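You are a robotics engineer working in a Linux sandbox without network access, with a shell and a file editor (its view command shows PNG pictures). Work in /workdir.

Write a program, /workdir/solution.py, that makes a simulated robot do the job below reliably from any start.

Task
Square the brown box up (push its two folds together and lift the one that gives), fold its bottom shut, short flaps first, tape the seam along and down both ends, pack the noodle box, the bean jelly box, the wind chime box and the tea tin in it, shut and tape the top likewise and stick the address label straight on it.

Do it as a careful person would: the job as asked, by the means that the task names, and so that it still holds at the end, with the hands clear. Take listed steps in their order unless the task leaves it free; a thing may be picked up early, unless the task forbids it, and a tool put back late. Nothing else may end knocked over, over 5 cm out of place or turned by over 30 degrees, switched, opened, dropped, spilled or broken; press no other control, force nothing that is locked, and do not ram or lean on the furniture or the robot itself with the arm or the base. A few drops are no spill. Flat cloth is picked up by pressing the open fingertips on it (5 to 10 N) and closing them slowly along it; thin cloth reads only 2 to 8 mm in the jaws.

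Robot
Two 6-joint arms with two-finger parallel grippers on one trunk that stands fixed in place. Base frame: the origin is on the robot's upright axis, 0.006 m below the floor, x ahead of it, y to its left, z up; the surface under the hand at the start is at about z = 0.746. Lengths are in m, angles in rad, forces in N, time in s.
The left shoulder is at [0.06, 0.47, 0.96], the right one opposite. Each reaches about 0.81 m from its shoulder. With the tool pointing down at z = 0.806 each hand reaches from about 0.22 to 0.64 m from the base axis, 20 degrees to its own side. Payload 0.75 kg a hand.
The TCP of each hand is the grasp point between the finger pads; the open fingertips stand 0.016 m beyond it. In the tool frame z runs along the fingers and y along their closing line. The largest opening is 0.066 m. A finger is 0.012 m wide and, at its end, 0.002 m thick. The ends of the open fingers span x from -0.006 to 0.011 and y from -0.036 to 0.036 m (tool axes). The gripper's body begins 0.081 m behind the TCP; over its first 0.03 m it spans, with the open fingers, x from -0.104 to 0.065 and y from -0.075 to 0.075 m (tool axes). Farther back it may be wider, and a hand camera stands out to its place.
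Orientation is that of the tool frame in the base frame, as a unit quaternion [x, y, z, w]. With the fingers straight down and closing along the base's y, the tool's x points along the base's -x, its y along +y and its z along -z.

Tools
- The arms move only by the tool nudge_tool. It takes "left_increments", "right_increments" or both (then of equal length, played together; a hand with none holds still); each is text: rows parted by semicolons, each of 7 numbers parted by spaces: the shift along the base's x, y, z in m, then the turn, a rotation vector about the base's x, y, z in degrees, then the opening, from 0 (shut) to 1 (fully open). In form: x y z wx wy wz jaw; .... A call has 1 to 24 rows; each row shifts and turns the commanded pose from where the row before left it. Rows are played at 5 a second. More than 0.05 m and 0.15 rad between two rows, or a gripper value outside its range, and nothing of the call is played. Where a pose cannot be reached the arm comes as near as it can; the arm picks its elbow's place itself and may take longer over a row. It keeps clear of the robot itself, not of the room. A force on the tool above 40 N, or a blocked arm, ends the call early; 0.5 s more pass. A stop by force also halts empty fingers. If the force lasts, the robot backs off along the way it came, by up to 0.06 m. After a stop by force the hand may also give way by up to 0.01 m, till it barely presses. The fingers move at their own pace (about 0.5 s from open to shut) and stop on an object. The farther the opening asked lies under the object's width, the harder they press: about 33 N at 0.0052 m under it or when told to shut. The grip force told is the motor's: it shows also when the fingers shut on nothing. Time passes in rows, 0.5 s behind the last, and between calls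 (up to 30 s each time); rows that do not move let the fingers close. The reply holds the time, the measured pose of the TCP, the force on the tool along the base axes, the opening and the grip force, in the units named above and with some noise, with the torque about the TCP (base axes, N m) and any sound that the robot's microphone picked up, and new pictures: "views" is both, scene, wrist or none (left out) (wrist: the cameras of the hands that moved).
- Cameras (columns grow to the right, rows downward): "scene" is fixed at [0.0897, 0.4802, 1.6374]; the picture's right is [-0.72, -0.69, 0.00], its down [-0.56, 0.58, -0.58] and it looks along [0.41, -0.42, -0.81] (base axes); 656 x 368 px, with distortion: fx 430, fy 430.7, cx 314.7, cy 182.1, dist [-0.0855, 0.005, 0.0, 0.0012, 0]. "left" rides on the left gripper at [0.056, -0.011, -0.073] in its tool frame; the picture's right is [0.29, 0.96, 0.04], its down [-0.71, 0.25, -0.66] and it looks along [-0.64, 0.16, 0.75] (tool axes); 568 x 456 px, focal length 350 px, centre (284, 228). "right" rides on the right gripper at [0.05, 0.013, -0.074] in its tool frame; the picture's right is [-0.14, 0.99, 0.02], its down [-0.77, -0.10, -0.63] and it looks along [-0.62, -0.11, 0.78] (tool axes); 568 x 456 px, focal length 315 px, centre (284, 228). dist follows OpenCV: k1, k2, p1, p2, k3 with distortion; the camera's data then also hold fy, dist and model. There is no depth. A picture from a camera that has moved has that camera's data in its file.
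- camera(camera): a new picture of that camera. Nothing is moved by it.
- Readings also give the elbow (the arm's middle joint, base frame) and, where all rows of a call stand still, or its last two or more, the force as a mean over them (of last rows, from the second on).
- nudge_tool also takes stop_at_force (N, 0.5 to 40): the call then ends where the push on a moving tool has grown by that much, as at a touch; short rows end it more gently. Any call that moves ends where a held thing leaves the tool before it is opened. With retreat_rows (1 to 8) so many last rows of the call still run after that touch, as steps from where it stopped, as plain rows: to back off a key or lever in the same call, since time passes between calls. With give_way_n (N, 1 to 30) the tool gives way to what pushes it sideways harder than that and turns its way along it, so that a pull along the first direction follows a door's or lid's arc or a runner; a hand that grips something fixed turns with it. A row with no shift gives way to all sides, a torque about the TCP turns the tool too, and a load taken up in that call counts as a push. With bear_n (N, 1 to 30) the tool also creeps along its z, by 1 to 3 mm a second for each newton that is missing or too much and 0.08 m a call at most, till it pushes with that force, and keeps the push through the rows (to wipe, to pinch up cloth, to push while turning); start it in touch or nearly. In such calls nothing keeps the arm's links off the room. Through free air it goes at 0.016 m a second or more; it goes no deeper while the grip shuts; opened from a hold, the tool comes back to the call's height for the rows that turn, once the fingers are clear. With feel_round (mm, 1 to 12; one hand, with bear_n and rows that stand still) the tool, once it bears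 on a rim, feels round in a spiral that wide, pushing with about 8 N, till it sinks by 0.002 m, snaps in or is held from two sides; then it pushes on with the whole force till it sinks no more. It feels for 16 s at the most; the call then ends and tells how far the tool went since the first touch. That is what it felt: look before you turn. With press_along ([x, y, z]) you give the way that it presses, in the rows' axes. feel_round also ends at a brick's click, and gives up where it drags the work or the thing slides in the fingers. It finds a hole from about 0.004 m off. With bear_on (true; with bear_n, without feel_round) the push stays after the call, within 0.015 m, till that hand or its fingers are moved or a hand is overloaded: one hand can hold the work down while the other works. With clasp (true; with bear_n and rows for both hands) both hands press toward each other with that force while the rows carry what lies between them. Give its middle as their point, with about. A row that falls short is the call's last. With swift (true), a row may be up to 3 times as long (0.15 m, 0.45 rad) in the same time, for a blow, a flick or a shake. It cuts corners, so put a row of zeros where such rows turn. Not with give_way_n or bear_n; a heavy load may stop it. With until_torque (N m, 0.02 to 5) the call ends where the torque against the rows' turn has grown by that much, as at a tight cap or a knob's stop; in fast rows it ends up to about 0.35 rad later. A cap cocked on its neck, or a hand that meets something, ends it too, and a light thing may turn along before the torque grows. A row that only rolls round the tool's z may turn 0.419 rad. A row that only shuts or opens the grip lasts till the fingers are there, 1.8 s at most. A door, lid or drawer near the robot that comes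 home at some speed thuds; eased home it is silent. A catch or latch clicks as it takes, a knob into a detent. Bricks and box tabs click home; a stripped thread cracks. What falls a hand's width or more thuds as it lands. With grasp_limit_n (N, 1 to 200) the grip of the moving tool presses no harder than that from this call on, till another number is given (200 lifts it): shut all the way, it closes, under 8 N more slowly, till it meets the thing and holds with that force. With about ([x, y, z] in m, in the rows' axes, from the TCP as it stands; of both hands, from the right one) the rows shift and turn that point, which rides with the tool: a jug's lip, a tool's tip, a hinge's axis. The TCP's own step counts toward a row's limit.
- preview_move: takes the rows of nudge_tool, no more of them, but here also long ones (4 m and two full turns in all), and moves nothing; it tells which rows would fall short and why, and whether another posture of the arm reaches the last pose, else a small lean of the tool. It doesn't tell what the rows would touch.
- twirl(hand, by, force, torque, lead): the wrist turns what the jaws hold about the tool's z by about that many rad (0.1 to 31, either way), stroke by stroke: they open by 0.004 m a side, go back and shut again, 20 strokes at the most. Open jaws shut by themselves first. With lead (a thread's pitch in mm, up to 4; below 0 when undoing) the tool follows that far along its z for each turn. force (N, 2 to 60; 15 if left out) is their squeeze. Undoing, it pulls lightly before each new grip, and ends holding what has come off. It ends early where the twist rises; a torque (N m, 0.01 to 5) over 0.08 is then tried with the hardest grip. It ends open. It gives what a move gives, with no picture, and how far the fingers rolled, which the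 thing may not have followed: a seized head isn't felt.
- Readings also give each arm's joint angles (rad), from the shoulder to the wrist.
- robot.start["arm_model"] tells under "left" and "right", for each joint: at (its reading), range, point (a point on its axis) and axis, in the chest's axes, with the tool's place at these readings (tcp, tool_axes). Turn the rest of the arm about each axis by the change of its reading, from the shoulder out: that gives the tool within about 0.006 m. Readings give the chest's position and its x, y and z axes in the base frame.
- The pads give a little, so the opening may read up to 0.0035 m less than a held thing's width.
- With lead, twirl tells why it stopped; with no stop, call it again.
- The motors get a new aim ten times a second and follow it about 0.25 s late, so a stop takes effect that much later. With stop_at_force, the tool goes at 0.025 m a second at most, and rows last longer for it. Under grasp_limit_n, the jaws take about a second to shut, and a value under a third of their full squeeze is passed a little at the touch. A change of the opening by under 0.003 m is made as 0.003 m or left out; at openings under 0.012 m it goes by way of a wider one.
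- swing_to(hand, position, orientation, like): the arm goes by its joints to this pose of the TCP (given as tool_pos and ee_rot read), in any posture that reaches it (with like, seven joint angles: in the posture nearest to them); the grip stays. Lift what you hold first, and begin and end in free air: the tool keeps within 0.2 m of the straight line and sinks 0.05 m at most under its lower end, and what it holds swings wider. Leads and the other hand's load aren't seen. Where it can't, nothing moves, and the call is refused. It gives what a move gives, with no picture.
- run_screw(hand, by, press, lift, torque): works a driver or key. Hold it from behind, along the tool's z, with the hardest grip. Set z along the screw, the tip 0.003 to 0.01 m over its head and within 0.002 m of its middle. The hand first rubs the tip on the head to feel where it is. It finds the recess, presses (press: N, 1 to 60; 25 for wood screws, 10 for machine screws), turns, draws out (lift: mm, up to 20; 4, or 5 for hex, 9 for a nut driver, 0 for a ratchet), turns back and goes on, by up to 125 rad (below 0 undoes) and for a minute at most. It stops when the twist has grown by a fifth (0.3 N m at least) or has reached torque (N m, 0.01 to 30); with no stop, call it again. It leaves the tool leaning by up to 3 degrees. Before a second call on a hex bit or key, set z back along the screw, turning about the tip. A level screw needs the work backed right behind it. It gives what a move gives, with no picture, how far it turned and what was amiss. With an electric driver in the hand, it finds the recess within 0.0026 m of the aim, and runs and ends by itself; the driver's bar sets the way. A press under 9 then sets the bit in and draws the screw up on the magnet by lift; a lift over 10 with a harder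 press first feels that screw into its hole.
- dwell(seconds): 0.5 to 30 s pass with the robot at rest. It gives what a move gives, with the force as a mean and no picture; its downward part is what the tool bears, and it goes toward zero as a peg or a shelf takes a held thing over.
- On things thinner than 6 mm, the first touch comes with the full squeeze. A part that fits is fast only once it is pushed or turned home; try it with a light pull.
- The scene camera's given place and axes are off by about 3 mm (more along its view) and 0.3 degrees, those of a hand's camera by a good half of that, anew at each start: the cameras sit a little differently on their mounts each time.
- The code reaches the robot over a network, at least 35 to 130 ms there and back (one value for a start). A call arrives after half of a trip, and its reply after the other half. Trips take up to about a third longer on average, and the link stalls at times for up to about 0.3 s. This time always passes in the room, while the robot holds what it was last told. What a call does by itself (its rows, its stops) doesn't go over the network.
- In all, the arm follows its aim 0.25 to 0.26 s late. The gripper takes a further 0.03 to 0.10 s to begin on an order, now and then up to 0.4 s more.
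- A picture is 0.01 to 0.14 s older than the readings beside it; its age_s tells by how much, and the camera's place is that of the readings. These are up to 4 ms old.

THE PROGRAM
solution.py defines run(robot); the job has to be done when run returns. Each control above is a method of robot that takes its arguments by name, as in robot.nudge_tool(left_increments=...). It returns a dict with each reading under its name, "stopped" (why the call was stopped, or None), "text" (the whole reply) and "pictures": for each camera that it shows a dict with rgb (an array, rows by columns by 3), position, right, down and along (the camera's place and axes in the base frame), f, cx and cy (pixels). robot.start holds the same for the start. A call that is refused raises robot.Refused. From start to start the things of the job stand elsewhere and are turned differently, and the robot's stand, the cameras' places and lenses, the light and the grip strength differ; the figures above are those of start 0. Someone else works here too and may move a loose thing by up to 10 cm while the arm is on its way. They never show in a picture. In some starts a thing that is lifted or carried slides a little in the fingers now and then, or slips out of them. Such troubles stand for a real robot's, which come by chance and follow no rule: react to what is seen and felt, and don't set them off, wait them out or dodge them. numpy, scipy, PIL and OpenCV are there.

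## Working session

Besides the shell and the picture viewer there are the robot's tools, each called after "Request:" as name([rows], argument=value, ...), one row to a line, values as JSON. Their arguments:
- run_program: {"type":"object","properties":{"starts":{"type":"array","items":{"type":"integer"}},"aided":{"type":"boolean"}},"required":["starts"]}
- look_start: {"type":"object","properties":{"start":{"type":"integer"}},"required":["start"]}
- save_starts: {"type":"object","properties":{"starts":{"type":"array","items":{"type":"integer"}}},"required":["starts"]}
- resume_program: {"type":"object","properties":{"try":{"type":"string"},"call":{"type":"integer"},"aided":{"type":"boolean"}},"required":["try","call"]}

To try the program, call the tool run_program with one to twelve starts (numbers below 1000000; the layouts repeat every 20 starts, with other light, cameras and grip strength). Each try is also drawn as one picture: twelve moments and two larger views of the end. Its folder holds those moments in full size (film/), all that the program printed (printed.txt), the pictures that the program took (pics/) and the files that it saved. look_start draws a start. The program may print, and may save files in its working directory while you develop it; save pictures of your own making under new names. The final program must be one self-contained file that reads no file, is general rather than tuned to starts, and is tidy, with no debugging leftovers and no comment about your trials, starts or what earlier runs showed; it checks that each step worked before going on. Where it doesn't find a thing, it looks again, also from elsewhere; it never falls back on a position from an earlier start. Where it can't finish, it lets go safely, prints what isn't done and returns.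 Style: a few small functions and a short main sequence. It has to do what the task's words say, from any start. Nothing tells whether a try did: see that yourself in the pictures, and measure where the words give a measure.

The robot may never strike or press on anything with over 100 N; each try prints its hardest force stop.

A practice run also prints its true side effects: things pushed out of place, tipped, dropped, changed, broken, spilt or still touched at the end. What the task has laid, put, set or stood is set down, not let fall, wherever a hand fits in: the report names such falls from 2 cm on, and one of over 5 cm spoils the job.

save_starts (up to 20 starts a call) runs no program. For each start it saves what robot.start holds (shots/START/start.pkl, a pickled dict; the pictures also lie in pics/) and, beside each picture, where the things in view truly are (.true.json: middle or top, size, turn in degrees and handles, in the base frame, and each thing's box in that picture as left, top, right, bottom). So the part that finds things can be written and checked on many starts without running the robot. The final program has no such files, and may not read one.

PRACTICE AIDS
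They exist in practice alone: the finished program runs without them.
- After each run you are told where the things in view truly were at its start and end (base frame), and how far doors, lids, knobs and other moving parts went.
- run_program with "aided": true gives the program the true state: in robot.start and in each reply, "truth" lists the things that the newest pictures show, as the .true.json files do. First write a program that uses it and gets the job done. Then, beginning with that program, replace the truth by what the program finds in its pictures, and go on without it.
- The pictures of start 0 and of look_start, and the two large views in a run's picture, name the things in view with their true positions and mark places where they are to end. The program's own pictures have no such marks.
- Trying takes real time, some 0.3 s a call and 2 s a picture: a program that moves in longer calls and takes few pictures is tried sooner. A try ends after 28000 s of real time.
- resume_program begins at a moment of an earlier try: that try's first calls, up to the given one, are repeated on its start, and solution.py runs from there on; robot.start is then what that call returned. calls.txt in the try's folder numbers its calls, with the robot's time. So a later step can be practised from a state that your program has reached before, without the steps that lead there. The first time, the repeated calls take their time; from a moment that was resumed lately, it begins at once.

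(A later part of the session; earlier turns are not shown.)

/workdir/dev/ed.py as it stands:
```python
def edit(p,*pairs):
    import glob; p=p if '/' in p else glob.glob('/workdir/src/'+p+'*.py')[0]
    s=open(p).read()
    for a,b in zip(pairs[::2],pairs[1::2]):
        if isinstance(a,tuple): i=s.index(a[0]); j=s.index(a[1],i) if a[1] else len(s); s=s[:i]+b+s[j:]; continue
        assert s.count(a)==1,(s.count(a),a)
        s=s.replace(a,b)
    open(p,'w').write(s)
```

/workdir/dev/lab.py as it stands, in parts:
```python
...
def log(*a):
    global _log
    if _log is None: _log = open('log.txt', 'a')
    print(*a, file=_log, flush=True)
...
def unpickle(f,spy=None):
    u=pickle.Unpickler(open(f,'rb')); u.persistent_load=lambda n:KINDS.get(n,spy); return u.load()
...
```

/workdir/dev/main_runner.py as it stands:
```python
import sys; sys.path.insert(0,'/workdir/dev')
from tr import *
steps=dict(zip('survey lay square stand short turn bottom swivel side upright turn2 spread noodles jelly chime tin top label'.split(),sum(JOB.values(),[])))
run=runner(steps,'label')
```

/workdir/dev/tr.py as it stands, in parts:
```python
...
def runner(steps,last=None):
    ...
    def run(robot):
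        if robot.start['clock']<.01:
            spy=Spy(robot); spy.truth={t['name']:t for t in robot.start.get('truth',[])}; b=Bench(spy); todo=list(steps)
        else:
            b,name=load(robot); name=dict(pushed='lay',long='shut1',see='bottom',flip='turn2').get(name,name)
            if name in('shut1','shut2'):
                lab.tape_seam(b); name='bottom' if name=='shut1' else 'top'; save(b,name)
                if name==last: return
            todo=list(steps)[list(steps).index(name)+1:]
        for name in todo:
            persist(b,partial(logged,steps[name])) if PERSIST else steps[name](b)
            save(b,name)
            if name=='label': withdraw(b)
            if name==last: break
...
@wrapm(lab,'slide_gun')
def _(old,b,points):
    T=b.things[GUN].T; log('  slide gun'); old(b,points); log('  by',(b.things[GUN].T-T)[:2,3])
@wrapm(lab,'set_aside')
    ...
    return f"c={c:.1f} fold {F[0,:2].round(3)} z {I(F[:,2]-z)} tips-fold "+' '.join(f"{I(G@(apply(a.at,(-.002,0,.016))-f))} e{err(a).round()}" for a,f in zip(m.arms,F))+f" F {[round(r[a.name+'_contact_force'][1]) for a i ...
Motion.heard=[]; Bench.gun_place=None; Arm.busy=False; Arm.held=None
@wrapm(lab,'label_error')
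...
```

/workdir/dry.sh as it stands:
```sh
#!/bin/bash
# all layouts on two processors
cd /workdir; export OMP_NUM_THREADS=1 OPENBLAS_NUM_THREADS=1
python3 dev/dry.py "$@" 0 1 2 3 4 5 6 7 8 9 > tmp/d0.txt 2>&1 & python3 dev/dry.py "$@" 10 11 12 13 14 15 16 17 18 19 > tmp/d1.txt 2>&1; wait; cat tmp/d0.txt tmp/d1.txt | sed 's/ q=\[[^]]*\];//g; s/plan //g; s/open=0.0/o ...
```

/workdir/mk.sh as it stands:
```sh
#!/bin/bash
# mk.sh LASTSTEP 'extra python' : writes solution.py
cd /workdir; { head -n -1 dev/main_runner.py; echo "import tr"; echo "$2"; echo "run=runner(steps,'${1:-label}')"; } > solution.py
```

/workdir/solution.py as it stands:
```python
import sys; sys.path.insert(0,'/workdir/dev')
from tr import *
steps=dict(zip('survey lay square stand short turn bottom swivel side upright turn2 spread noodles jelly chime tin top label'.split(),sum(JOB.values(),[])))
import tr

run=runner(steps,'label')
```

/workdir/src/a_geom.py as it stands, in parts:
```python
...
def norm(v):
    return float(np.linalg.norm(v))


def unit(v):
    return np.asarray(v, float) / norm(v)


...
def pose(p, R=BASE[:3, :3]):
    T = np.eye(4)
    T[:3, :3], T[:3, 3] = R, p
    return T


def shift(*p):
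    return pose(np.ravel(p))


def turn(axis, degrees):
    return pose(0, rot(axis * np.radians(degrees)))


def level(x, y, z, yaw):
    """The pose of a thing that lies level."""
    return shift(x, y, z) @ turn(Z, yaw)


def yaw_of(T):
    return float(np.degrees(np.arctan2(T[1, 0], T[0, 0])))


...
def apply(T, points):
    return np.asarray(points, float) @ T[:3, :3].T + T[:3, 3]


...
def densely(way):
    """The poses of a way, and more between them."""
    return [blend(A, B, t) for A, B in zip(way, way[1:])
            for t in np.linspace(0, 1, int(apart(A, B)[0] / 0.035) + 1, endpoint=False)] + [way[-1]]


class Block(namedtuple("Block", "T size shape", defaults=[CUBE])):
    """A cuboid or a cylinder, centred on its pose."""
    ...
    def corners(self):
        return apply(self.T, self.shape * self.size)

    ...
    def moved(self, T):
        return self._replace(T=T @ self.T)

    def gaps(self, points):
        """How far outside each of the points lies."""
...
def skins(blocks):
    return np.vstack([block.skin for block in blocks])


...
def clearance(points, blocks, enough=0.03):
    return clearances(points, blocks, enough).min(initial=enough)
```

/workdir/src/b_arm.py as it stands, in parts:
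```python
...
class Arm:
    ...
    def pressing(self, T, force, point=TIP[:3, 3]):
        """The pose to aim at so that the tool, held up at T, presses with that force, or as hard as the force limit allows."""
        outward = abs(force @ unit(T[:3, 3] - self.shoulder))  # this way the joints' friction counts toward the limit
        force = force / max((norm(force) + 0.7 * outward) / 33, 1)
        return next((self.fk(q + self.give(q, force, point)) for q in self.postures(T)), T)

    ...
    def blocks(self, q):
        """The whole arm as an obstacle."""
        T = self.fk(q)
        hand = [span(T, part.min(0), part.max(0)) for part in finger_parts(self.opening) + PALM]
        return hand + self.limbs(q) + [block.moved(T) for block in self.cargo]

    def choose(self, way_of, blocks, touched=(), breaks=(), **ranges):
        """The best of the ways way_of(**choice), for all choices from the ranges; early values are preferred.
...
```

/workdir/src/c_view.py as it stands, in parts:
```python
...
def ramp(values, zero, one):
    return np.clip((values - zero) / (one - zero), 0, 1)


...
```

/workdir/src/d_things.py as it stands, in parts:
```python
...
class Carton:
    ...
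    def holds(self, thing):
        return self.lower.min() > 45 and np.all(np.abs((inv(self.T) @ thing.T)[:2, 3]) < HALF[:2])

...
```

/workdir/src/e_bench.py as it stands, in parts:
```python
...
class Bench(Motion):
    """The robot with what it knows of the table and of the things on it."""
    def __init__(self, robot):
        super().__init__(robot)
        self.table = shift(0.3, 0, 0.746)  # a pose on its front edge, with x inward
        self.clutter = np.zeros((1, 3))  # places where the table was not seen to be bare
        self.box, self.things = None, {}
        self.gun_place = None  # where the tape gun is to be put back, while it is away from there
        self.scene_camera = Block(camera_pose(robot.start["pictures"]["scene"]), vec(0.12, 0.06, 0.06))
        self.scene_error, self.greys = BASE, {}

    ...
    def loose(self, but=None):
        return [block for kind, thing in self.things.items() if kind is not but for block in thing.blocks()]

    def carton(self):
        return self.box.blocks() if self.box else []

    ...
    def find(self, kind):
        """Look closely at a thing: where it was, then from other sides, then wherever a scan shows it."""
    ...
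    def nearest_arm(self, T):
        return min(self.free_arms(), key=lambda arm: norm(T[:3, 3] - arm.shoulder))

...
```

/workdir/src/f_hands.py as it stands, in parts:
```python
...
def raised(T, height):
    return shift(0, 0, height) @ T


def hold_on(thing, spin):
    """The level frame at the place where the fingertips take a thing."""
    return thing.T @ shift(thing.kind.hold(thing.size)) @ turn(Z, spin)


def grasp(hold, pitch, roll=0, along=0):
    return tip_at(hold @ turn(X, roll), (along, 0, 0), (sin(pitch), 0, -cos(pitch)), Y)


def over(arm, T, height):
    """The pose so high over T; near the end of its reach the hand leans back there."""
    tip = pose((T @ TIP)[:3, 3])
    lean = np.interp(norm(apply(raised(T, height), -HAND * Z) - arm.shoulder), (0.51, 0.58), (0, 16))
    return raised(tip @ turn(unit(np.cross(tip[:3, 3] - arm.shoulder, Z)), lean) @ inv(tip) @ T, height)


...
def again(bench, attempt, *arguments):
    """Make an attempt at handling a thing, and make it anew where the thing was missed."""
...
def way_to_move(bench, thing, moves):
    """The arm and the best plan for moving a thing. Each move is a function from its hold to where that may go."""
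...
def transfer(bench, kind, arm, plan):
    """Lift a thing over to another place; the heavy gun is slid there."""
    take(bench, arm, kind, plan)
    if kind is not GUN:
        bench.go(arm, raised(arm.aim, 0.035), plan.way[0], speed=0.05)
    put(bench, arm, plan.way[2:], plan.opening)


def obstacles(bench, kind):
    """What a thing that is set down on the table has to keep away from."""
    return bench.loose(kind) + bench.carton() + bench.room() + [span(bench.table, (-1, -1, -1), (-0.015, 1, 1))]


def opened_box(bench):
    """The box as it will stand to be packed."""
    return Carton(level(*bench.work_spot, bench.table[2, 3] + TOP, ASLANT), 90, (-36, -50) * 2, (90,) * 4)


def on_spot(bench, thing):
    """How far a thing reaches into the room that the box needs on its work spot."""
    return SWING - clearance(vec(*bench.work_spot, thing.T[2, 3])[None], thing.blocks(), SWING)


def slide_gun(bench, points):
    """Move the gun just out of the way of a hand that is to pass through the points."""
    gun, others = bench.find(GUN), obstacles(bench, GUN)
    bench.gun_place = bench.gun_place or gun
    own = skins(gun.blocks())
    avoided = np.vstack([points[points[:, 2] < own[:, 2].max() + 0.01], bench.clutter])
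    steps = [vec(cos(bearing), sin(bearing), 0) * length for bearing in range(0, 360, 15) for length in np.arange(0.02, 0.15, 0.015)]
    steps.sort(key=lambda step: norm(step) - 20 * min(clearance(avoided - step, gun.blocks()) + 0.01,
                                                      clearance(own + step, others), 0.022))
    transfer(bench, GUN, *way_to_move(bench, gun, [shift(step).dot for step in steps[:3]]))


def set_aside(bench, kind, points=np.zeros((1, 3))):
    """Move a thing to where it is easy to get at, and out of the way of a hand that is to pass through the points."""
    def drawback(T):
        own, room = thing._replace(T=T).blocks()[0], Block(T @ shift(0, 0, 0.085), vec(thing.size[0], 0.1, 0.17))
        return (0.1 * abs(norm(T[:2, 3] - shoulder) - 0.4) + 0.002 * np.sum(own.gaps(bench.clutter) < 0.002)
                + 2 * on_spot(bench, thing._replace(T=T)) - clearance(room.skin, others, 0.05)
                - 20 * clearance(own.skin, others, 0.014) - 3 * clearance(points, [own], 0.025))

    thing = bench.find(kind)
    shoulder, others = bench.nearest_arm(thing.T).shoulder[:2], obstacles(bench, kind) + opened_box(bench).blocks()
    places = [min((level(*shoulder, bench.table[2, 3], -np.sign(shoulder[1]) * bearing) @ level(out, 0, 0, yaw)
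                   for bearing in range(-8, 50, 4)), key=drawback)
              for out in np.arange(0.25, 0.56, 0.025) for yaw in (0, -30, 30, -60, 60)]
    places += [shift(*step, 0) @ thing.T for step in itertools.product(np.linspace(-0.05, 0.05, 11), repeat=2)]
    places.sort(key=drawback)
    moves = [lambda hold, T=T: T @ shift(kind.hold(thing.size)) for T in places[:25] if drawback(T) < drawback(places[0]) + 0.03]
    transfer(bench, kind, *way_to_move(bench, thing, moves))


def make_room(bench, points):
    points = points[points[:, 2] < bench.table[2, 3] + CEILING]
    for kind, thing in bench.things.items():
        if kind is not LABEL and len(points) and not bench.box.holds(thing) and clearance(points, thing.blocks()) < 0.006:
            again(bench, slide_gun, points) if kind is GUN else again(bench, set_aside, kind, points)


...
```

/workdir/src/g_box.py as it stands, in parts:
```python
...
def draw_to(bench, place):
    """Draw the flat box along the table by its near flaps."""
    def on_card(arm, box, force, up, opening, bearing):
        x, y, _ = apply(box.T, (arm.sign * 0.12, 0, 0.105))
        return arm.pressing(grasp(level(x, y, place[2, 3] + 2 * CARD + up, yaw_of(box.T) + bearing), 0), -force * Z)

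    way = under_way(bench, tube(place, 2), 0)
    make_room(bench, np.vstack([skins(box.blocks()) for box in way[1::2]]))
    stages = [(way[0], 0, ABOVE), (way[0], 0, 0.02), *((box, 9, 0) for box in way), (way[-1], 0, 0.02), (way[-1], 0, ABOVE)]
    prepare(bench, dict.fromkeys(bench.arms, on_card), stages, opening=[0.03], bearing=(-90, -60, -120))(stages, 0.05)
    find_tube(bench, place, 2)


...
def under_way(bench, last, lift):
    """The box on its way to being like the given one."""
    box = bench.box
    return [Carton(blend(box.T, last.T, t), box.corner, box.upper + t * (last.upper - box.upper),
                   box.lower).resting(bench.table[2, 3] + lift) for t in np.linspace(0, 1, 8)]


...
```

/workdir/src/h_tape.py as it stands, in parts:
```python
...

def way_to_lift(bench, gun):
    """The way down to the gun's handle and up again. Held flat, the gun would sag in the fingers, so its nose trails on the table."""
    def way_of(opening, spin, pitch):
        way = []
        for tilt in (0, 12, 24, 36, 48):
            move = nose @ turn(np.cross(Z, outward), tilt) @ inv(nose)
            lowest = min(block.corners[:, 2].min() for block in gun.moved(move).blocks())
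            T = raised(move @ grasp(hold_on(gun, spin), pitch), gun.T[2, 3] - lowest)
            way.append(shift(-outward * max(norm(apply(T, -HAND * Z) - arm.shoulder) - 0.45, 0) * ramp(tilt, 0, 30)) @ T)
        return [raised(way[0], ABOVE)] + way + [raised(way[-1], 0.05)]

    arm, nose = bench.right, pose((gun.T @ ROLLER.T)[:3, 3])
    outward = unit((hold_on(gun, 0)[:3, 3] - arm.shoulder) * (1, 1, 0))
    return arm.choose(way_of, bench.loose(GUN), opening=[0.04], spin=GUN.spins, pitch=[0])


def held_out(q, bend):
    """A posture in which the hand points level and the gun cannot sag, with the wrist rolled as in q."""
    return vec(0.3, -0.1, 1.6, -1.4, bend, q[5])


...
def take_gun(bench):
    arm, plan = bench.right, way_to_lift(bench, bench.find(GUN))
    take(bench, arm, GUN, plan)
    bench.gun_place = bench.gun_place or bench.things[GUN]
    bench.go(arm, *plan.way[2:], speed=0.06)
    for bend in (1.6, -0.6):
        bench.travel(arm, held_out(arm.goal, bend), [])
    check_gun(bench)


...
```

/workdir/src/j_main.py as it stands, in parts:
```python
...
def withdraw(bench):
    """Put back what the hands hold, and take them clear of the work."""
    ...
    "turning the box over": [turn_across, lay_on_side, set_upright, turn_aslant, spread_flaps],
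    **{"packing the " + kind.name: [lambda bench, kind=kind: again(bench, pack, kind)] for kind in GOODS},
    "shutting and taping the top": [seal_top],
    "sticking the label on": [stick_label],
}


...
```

```bash
cd /workdir/dev && python3 - <<'E'
from ed import edit
edit('g',('    def on_card(arm, box','    way = under_way(bench, tube'),'''    def on_card(arm, box, force, up, opening, bearing):
        x, y, _ = apply(box.T, (arm.sign * 0.165, 0, 0.105))
        T = grasp(level(x, y, place[2, 3] + 2 * CARD, yaw_of(box.T) - ACROSS + arm.sign * bearing), 5)
        return arm.pressing(T, -force * Z) if force else over(arm, T, up)

''','bearing=(-90, -60, -120)','bearing=(50, 25, 0)')
edit('e','''        self.gun_place = None  # where the tape gun is to be put back, while it is away from there
''','''        self.gun_place = None  # where the tape gun was taken from, till it is put back
        self.gun_slid = np.zeros(3)  # how far it has been slid from its own place
''')
edit('f',('def slide_gun(','def set_aside('),'''def too_far(bench, gun):
    """How far the gun lies beyond where the right hand can lift it."""
    return max(norm(hold_on(gun, 0)[:2, 3] - bench.right.shoulder[:2]) - 0.51, 0)


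def slide_gun(bench, steps):
    gun = bench.things[GUN]
    transfer(bench, GUN, *way_to_move(bench, gun, [shift(step).dot for step in steps]))
    bench.gun_slid = bench.gun_slid + (bench.things[GUN].T - gun.T)[:3, 3]


def clear_gun(bench, points=np.zeros((1, 3))):
    """Slide the gun into reach, and just out of the way of a hand that is to pass through the points."""
    def drawback(step):
        room = min(clearance(avoided - step, gun.blocks()) + 0.01, clearance(own + step, others), 0.022)
        return norm(step) + 3 * too_far(bench, gun.moved(shift(step))) - 20 * room

    gun, others = bench.find(GUN), obstacles(bench, GUN)
    own = skins(gun.blocks())
    avoided = np.vstack([points[points[:, 2] < own[:, 2].max() + 0.01], bench.clutter])
    steps = [vec(cos(bearing), sin(bearing), 0) * length for bearing in range(0, 360, 15) for length in np.arange(0.02, 0.15, 0.015)]
    slide_gun(bench, sorted(steps, key=drawback)[:3])


def return_gun(bench):
    if norm(bench.gun_slid) > 0.01:
        bench.find(GUN)
        slide_gun(bench, [-bench.gun_slid])


''','again(bench, slide_gun, points)','again(bench, clear_gun, points)')
edit('h','''    arm, plan = bench.right, way_to_lift(bench, bench.find(GUN))
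''','''    if too_far(bench, bench.find(GUN)) > 0.02:
        clear_gun(bench)
    arm, plan = bench.right, way_to_lift(bench, bench.things[GUN])
''')
edit('j','''    "sticking the label on": [stick_label],
''','''    "sticking the label on": [stick_label],
    "putting the tape gun back": [partial(again, attempt=return_gun)],
''','''[lambda bench, kind=kind: again(bench, pack, kind)]''','''[partial(again, attempt=partial(pack, kind=kind))]''')
edit('./tr.py',"""def _(old,b,points):
    T=b.things[GUN].T; log('  slide gun'); old(b,points)""","""def _(old,b,points):
    T=b.things[GUN].T; log('  slide gun'); old(b,points)""","if name=='label': withdraw(b)","if name=='gun': withdraw(b)","Bench.gun_place=None;","Bench.gun_place=None; Bench.gun_slid=np.zeros(3);")
edit('./main_runner.py',"top label'","top label gun'")
edit('../mk.sh','1:-label','1:-gun')
E
cd ..; ./mk.sh; export OMP_NUM_THREADS=1; (python3 dev/dry.py lay:gun 2 1 18 > tmp/d0.txt &  python3 dev/dry.py lay:gun 14 11 5 > tmp/d1.txt; wait); cat tmp/d0.txt tmp/d1.txt | sed 's/ q=\[[^]]*\];//g; s/plan //g; s/open=0.0/o/g' | cut -c1-900
```

```text
2 t=1025 cpu=70 [noodles] | left 1.88 o653 spin=0 pitc=0 roll=0 alon=-0.033  (card -2@3 strain 0.18@2/5 d=0.514 gap 25@1) | left 1.97 o653 spin=180 pitc=20 roll=0 alon=-0.033  (card -2@4 strain 0.20@2/5 d=0.515 gap 12@1) | [top] | right 0.70 o66 (card -0@13 strain 0.39@0/14 d=0.530 gap 5@13)
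1 t=934 cpu=45 [chime] | left 1.10 o66 spin=0 pitc=10 roll=0 alon=0  (card 7@4 strain 0.95@3/5 d=0.571 gap 23@4) | [tin] | right 0.77 o573 spin=0 pitc=25 roll=0 alon=0  (card 7@4 strain 0.63@3/5 d=0.547 gap 17@4)
18 t=931 cpu=57 [tin] | left 1.20 o593 spin=0 pitc=0 roll=0 alon=0  (card 2@4 strain 0.51@3/5 d=0.538 gap 30@0)
14 t=905 cpu=47 [bottom] | right 0.80 o4 spin=190 pitc=0 (card 30@0 strain 0.27@6/7 d=0.460 gap 6@1) | [noodles] | left 1.02 o628 spin=180 pitc=25 roll=0 alon=0  (card 6@4 strain 0.76@3/5 d=0.557 gap 6@1) | [chime] | left 1.56 o66 spin=0 pitc=10 roll=0 alon=0  (card 8@4 strain 1.18@3/5 d=0.589 gap 24@4) | [tin] | right 1.26 o603 spin=0 pitc=25 roll=12 alon=0  (card 6@4 strain 0.90@3/5 d=0.568 gap 17@4)
11 t=919 cpu=40 [chime] | left 0.77 o66 spin=0 pitc=10 roll=0 alon=0  (card 7@4 strain 0.78@3/5 d=0.559 gap 24@4)
5 t=952 cpu=50 [side] | left 1.15 o56 slan=75 (card 30@13 strain 0.00@0/17 d=0.304 gap 2@15)
```

```bash
cd /workdir && grep -c "return_gun\|draw_to\|check_pinch" src/*.py | tr '\n' ' '; echo; WHERE=1 python3 dev/dry.py lay:lay 2 -v | cut -c1-400;  python3 dev/dry.py +square:noodles 2 -v | tr '|' '\n' | grep -v 'plan .* 0\.[0-6]' | tr '\n' '|' | cut -c1-1200
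```

```text
src/a_geom.py:0 src/b_arm.py:0 src/c_view.py:0 src/d_things.py:0 src/e_bench.py:0 src/f_hands.py:1 src/g_box.py:5 src/h_tape.py:0 src/i_label.py:0 src/j_main.py:1 
2 t=33 cpu=13 [lay] | bring noodle bo [0.43 0.16] | plan left 0.14 open=0.0593 spin=0 pitc=10 roll=0 alon=0 | to [0.42 0.18]
2 t=629 cpu=39 [square] | aside tea tin [ 0.29 -0.27] | to [ 0.38 -0.52] | slide gun | by [-0.005 -0.019] | slide gun | by [-0.005 -0.019] | [stand] | [short] | [turn] | [bottom] | [swivel] | [side] | [upright] | [turn2] | [spread] | [noodles] | bring noodle bo [0.42 0.18] | to [0.41 0.17] |
```

```bash
cd /workdir/tmp && cat > t17.py <<'E'
import sys; sys.path.insert(0,'/workdir/dev')
from tr import *
def plot(b,extra=()):
    im=np.full((560,360,3),255,np.uint8); px=lambda P:np.int32(np.c_[(np.asarray(P)[:,0]-.1)*420,(.66-np.asarray(P)[:,1])*420])
    for p in px(b.clutter): cv2.circle(im,p,1,(170,170,170))
    for B,c in [(k,(0,120,200)) for k in b.carton()]+[(k,(200,0,0)) for k in b.loose()]+[(k,(0,160,0)) for k in opened_box(b).blocks()]+[(b.top(),(0,0,0))]+[(k,(0,0,255)) for k in extra]:
        cv2.polylines(im,[cv2.convexHull(px(B.corners))],True,c)
    for a in b.arms: cv2.circle(im,px([a.shoulder])[0],int(.5*420),(255,0,255))
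    return im
if __name__=='__main__':
    ims=[plot(unpickle(f'/workdir/tmp/dry/{n}.pkl')[0]) for n in sys.argv[1:]]
    cv2.imwrite('/workdir/tmp/a.png',np.hstack(ims))
E
cp t17.py ../dev/plot.py; python3 t17.py 2_lay 2_spread 14_lay 14_spread
```

```text
(no output)
```

View /workdir/tmp/a.png

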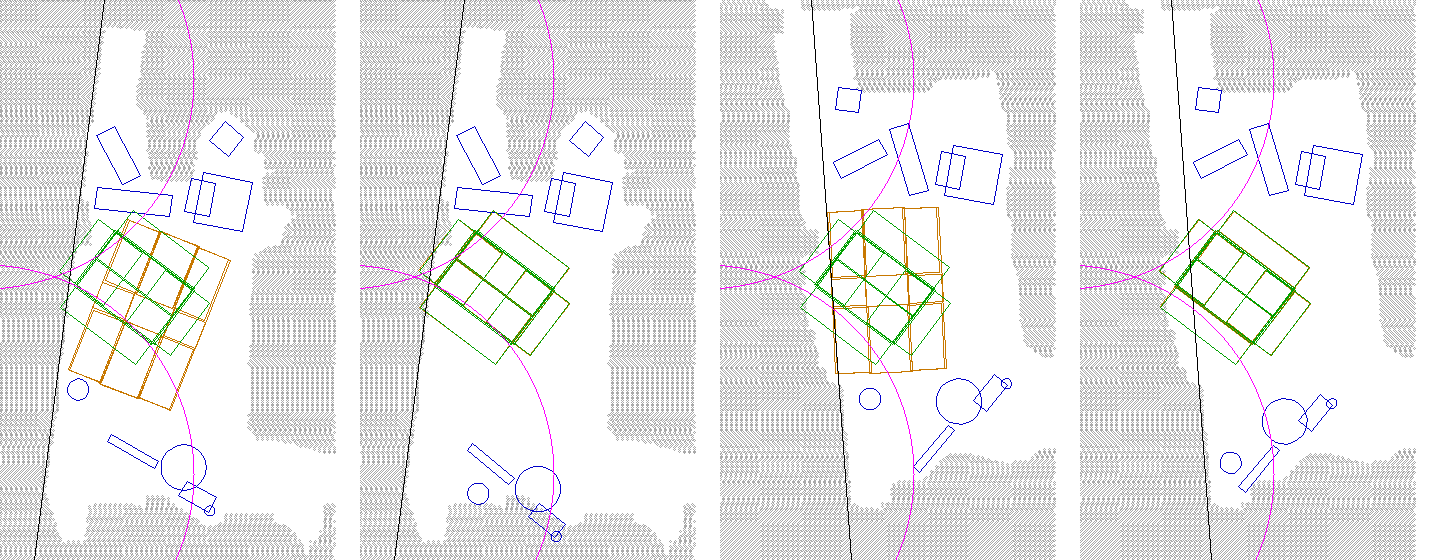

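```bash
cd /workdir/tmp && cat > t18.py <<'E'
import sys; sys.path.insert(0,'/workdir/dev')
from tr import *
for s in range(20):
    b=unpickle(f'/workdir/tmp/dry/{s}_turn.pkl')[0]; gun=b.things[GUN]
    if s==14: gun=unpickle(f'/workdir/tmp/dry/{s}_bottom.pkl')[0].things[GUN]
    p=way_to_lift(b,gun); P=np.vstack([skins(gun.moved(T@inv(p.way[1])).blocks()) for T in densely(p.way[1:])])
    nose=[(T@inv(p.way[1])@gun.T@ROLLER.T)[:2,3] for T in p.way[1:]]
    print(s,{k.name[:6]:round(1e3*clearance(P,t.blocks(),.1)) for k,t in b.things.items() if k is not GUN and t.T[1,3]<0},'box',round(1e3*clearance(P,b.carton(),.1)),'drag %.2f'%norm(nose[0]-nose[-1]),end='; ')
E
python3 t18.py; cd ..; grep -h "locate tea.*near\|locate chime.*near" runs/1{39,49,53}_*/log.txt | wc -l; grep -h 'close' runs/1{39,49,53}_*/log.txt | wc -l
```

```text
0 {'tea ti': 57} box 100 drag 0.15; 1 {'tea ti': -16} box 100 drag 0.30; 2 {'tea ti': -17} box 100 drag 0.14; 3 {'wind c': 7} box 100 drag 0.26; 4 {'tea ti': 2} box 100 drag 0.18; 5 {'tea ti': 55} box 100 drag 0.06; 6 {'tea ti': 73} box 100 drag 0.18; 7 {'tea ti': 20} box 100 drag 0.10; 8 {'tea ti': 0} box 100 drag 0.26; 9 {'tea ti': -20} box 100 drag 0.30; 10 {'tea ti': 37} box 100 drag 0.13; 11 {'tea ti': -9} box 100 drag 0.27; 12 {'tea ti': -11} box 100 drag 0.20; 13 {'tea ti': -19} box 100 drag 0.15; 14 {'tea ti': -3} box 100 drag 0.26; 15 {'tea ti': 42} box 94 drag 0.14; 16 {'tea ti': -22} box 100 drag 0.26; 17 {'tea ti': 14} box 100 drag 0.22; 18 {'wind c': 10} box 100 drag 0.26; 19 {'tea ti': 22} box 100 drag 0.17; 52
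171
```

```bash
cd /workdir/dev && python3 - <<'E'
from ed import edit
edit('h',('def way_to_lift(','def held_out('),'''def way_to_lift(bench, gun):
    return bench.right.choose(lambda opening, spin: lifting(bench, gun, spin), bench.loose(GUN), opening=[0.04], spin=GUN.spins)


''','''        clear_gun(bench)
''','''        clear_gun(bench)
    make_room(bench, skins(gun_lane(bench)), GOODS)
''')
edit('f','''def too_far(''','''def lifting(bench, gun, spin=180):
    """The way down to the gun's handle and up again. Held flat, the gun would sag in the fingers, so its nose trails on the table."""
    shoulder, nose, way = bench.right.shoulder, pose((gun.T @ ROLLER.T)[:3, 3]), []
    outward = unit((hold_on(gun, 0)[:3, 3] - shoulder) * (1, 1, 0))
    for tilt in (0, 12, 24, 36, 48):
        move = nose @ turn(np.cross(Z, outward), tilt) @ inv(nose)
        lowest = min(block.corners[:, 2].min() for block in gun.moved(move).blocks())
        T = raised(move @ grasp(hold_on(gun, spin), 0), gun.T[2, 3] - lowest)
        way.append(shift(-outward * max(norm(apply(T, -HAND * Z) - shoulder) - 0.45, 0) * ramp(tilt, 0, 30)) @ T)
    return [raised(way[0], ABOVE)] + way + [raised(way[-1], 0.05)]


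def gun_lane(bench):
    """The room that the gun sweeps as it is lifted."""
    gun = bench.things[GUN]
    way = lifting(bench, gun)[1:]
    blocks = [block for T in densely(way) for block in gun.moved(T @ inv(way[0])).blocks()]
    return [block for block in blocks if block.corners[:, 2].min() < bench.table[2, 3] + CEILING]


def too_far(''','''    shoulder, others = bench.nearest_arm(thing.T).shoulder[:2], obstacles(bench, kind) + opened_box(bench).blocks()
''','''    shoulder = bench.nearest_arm(thing.T).shoulder[:2]
    others = obstacles(bench, kind) + opened_box(bench).blocks() + gun_lane(bench) * int(shoulder[1] < 0)
''','for yaw in (0, -30, 30, -60, 60)]','for yaw in (0, -30, 30, -60, 60, 90)]',
('def make_room(','Each = '),'''def make_room(bench, points, kinds=(GUN, *GOODS)):
    """Move the things that lie where something is to pass through the points."""
    points = points[points[:, 2] < bench.table[2, 3] + CEILING]
    for kind in kinds:
        thing = bench.things[kind]
        if len(points) and not bench.box.holds(thing) and clearance(points, thing.blocks()) < 0.006:
            again(bench, clear_gun, points) if kind is GUN else again(bench, set_aside, kind, points)


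''')
E
cd ..; ./mk.sh; W=300 ./dry.sh lay:gun | sed 's/|\[chime\]|left 0\.[^|]*//; s/\[chime\]|left 0\.[^|]*//; s/|*\[tin\]|right 0\.[^|]*//'
```

```text
0 45 
1 47 [chime]|left 1.10 o66 spin=0 pitc=10 roll=0 alon=0  (card 7@4 s 0.95@3/5 gap 23@4)
2 70 [noodles]|left 1.88 o653 spin=0 pitc=0 roll=0 alon=-0.033  (card -2@3 s 0.18@2/5 gap 25@1)|left 1.97 o653 spin=180 pitc=20 roll=0 alon=-0.033  (card -2@4 s 0.20@2/5 gap 12@1)|[top]|right 0.70 o66 (card -0@13 s 0.39@0/14 gap 5@13)
3 56 [tin]|left 1.39 o583 spin=0 pitc=0 roll=0 alon=0  (card 1@4 s 0.60@3/5 )
4 45 
5 54 [side]|left 1.15 o56 slan=75 (card 30@13 s 0.00@0/17 gap 2@15)
6 45 
7 45 [upright]|left 1.05 o4 spin=1 lean=40 alon=0 (card 5@1 s 0.76@10/11 gap 4@9)
8 41 
9 52 
10 38 [bottom]|right 0.71 o4 spin=190 ( s 0.95@3/7 gap 6@1)
11 44 
12 40 [noodles]|left 0.88 o565 spin=180 pitc=20 roll=12 alon=0  (card 7@4 s 0.59@3/5 gap 16@1)|[jelly]|left 0.76 o503 spin=0 pitc=20 roll=-12 alon=0  (card 12@4 s 0.88@1/5 gap 3@4)
13 46 
14 47 [noodles]|left 1.02 o628 spin=180 pitc=25 roll=0 alon=0  (card 6@4 s 0.76@3/5 gap 6@1)|[chime]|left 1.56 o66 spin=0 pitc=10 roll=0 alon=0  (card 8@4 s 1.18@3/5 gap 24@4)|[tin]|right 1.25 o603 spin=0 pitc=25 roll=0 alon=0  (card 6@4 s 0.90@3/5 gap 17@4)
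15 48 
16 46 [noodles]|left 0.76 o613 spin=0 pitc=20 roll=-12 alon=0  (card 9@4 s 0.82@3/5 gap 20@1)|[chime]|left 1.04 o66 spin=0 pitc=10 roll=0 alon=0  (card 9@4 s 1.01@3/5 gap 24@4)
17 66 [lay]|left 0.92 o59 spin=0 pitc=45 roll=0 alon=-0.033  (card 11@1 s 0.86@1/5 gap 16@1)
18 61 [tin]|left 1.20 o593 spin=0 pitc=0 roll=0 alon=0  (card 2@4 s 0.51@3/5 )
19 40 
```

```bash
cd /workdir/tmp && cat > t19.py <<'E'
import sys; sys.path.insert(0,'/workdir/dev')
from tr import *
bench=unpickle('/workdir/tmp/dry/2_spread.pkl')[0]; kind=NOODLES; thing=bench.things[kind]; shoulder=bench.left.shoulder[:2]; others=obstacles(bench,kind)+opened_box(bench).blocks()
def terms(T):
    own, room = thing._replace(T=T).blocks()[0], Block(T @ shift(0, 0, 0.085), vec(thing.size[0], 0.1, 0.17))
    return vec(0.1 * abs(norm(T[:2, 3] - shoulder) - 0.4), 0.002 * np.sum(own.gaps(bench.clutter) < 0.002), 2 * on_spot(bench, thing._replace(T=T)), - clearance(room.skin, others, 0.05), .28- 20 * clearance(own.skin, others, 0.014))
P=[level(*shoulder, bench.table[2, 3], -bearing) @ level(out, 0, 0, yaw) for bearing in range(-8,50,4) for out in np.arange(0.25, 0.56, 0.025) for yaw in (0,-30,30,-60,60,90)]+[thing.T]
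P.sort(key=lambda T:terms(T).sum())
for T in P[:7]: print(T[:2,3].round(2),round(yaw_of(T)),terms(T),terms(T).sum().round(3))
E
python3 t19.py; python3 t18.py 2>/dev/null >/dev/null; sed -i 's/_turn.pkl/_bottom.pkl/' t18.py; python3 t18.py | sed 's/ box 100//g; s/drag [0-9.]*//g'
```

```text
[0.42 0.16] -10 [0.008 0.    0.006 0.002 0.   ] 0.015
[0.4  0.18] 20 [0.005 0.004 0.    0.007 0.   ] 0.016
[0.42 0.18] 174 [0.006 0.    0.    0.006 0.013] 0.025
[0.41 0.42] -68 [ 0.005  0.038  0.    -0.001  0.   ] 0.042
[0.4  0.18] -10 [0.005 0.    0.    0.006 0.039] 0.049
[0.38 0.16] 16 [0.005 0.046 0.01  0.002 0.   ] 0.062
[0.44 0.19] 24 [0.008 0.034 0.003 0.002 0.02 ] 0.067
0 {'tea ti': 69} ; 1 {'tea ti': 70} ; 2 {'tea ti': 36} ; 3 {'wind c': 7} ; 4 {'tea ti': 46} ; 5 {'tea ti': 55} ; 6 {'tea ti': 73} ; 7 {'tea ti': 30} ; 8 {'tea ti': 17} ; 9 {'tea ti': 16} ; 10 {'tea ti': 21} ; 11 {'tea ti': 34} ; 12 {'tea ti': 45} ; 13 {'tea ti': 32} ; 14 {'tea ti': 16} ; 15 {'tea ti': 54} box 92 ; 16 {'tea ti': 18} ; 17 {'tea ti': 48} ; 18 {'wind c': 16} ; 19 {'tea ti': 21} ; 
```

```bash
cd /workdir/dev && python3 - <<'E'
from ed import edit
edit('f',('    def drawback(T):\n        own, room','    places = [min('),'''    def drawback(T):
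        own, fingers = thing._replace(T=T).blocks()[0], Block(T @ shift(0, 0, 0.03), vec(thing.size[0], 0.1, 0.06))
        return (0.1 * abs(norm(T[:2, 3] - shoulder) - 0.4) + 0.002 * np.sum(own.gaps(bench.clutter) < 0.002)
                + 2 * on_spot(bench, thing._replace(T=T)) - clearance(apply(T, [0.14 * Z]), opened, 0.1)
                - clearance(fingers.skin, others, 0.05) - 20 * clearance(own.skin, others, 0.014) - 3 * clearance(points, [own], 0.025))

    thing, opened = bench.find(kind), opened_box(bench).blocks()
    shoulder = bench.nearest_arm(thing.T).shoulder[:2]
    others = obstacles(bench, kind) + gun_lane(bench) * int(shoulder[1] < 0)
''')
E
cd ..; ./mk.sh; python3 dev/dry.py lay:tin 2 | cut -c1-400
```

```text
2 t=711 cpu=39 
```

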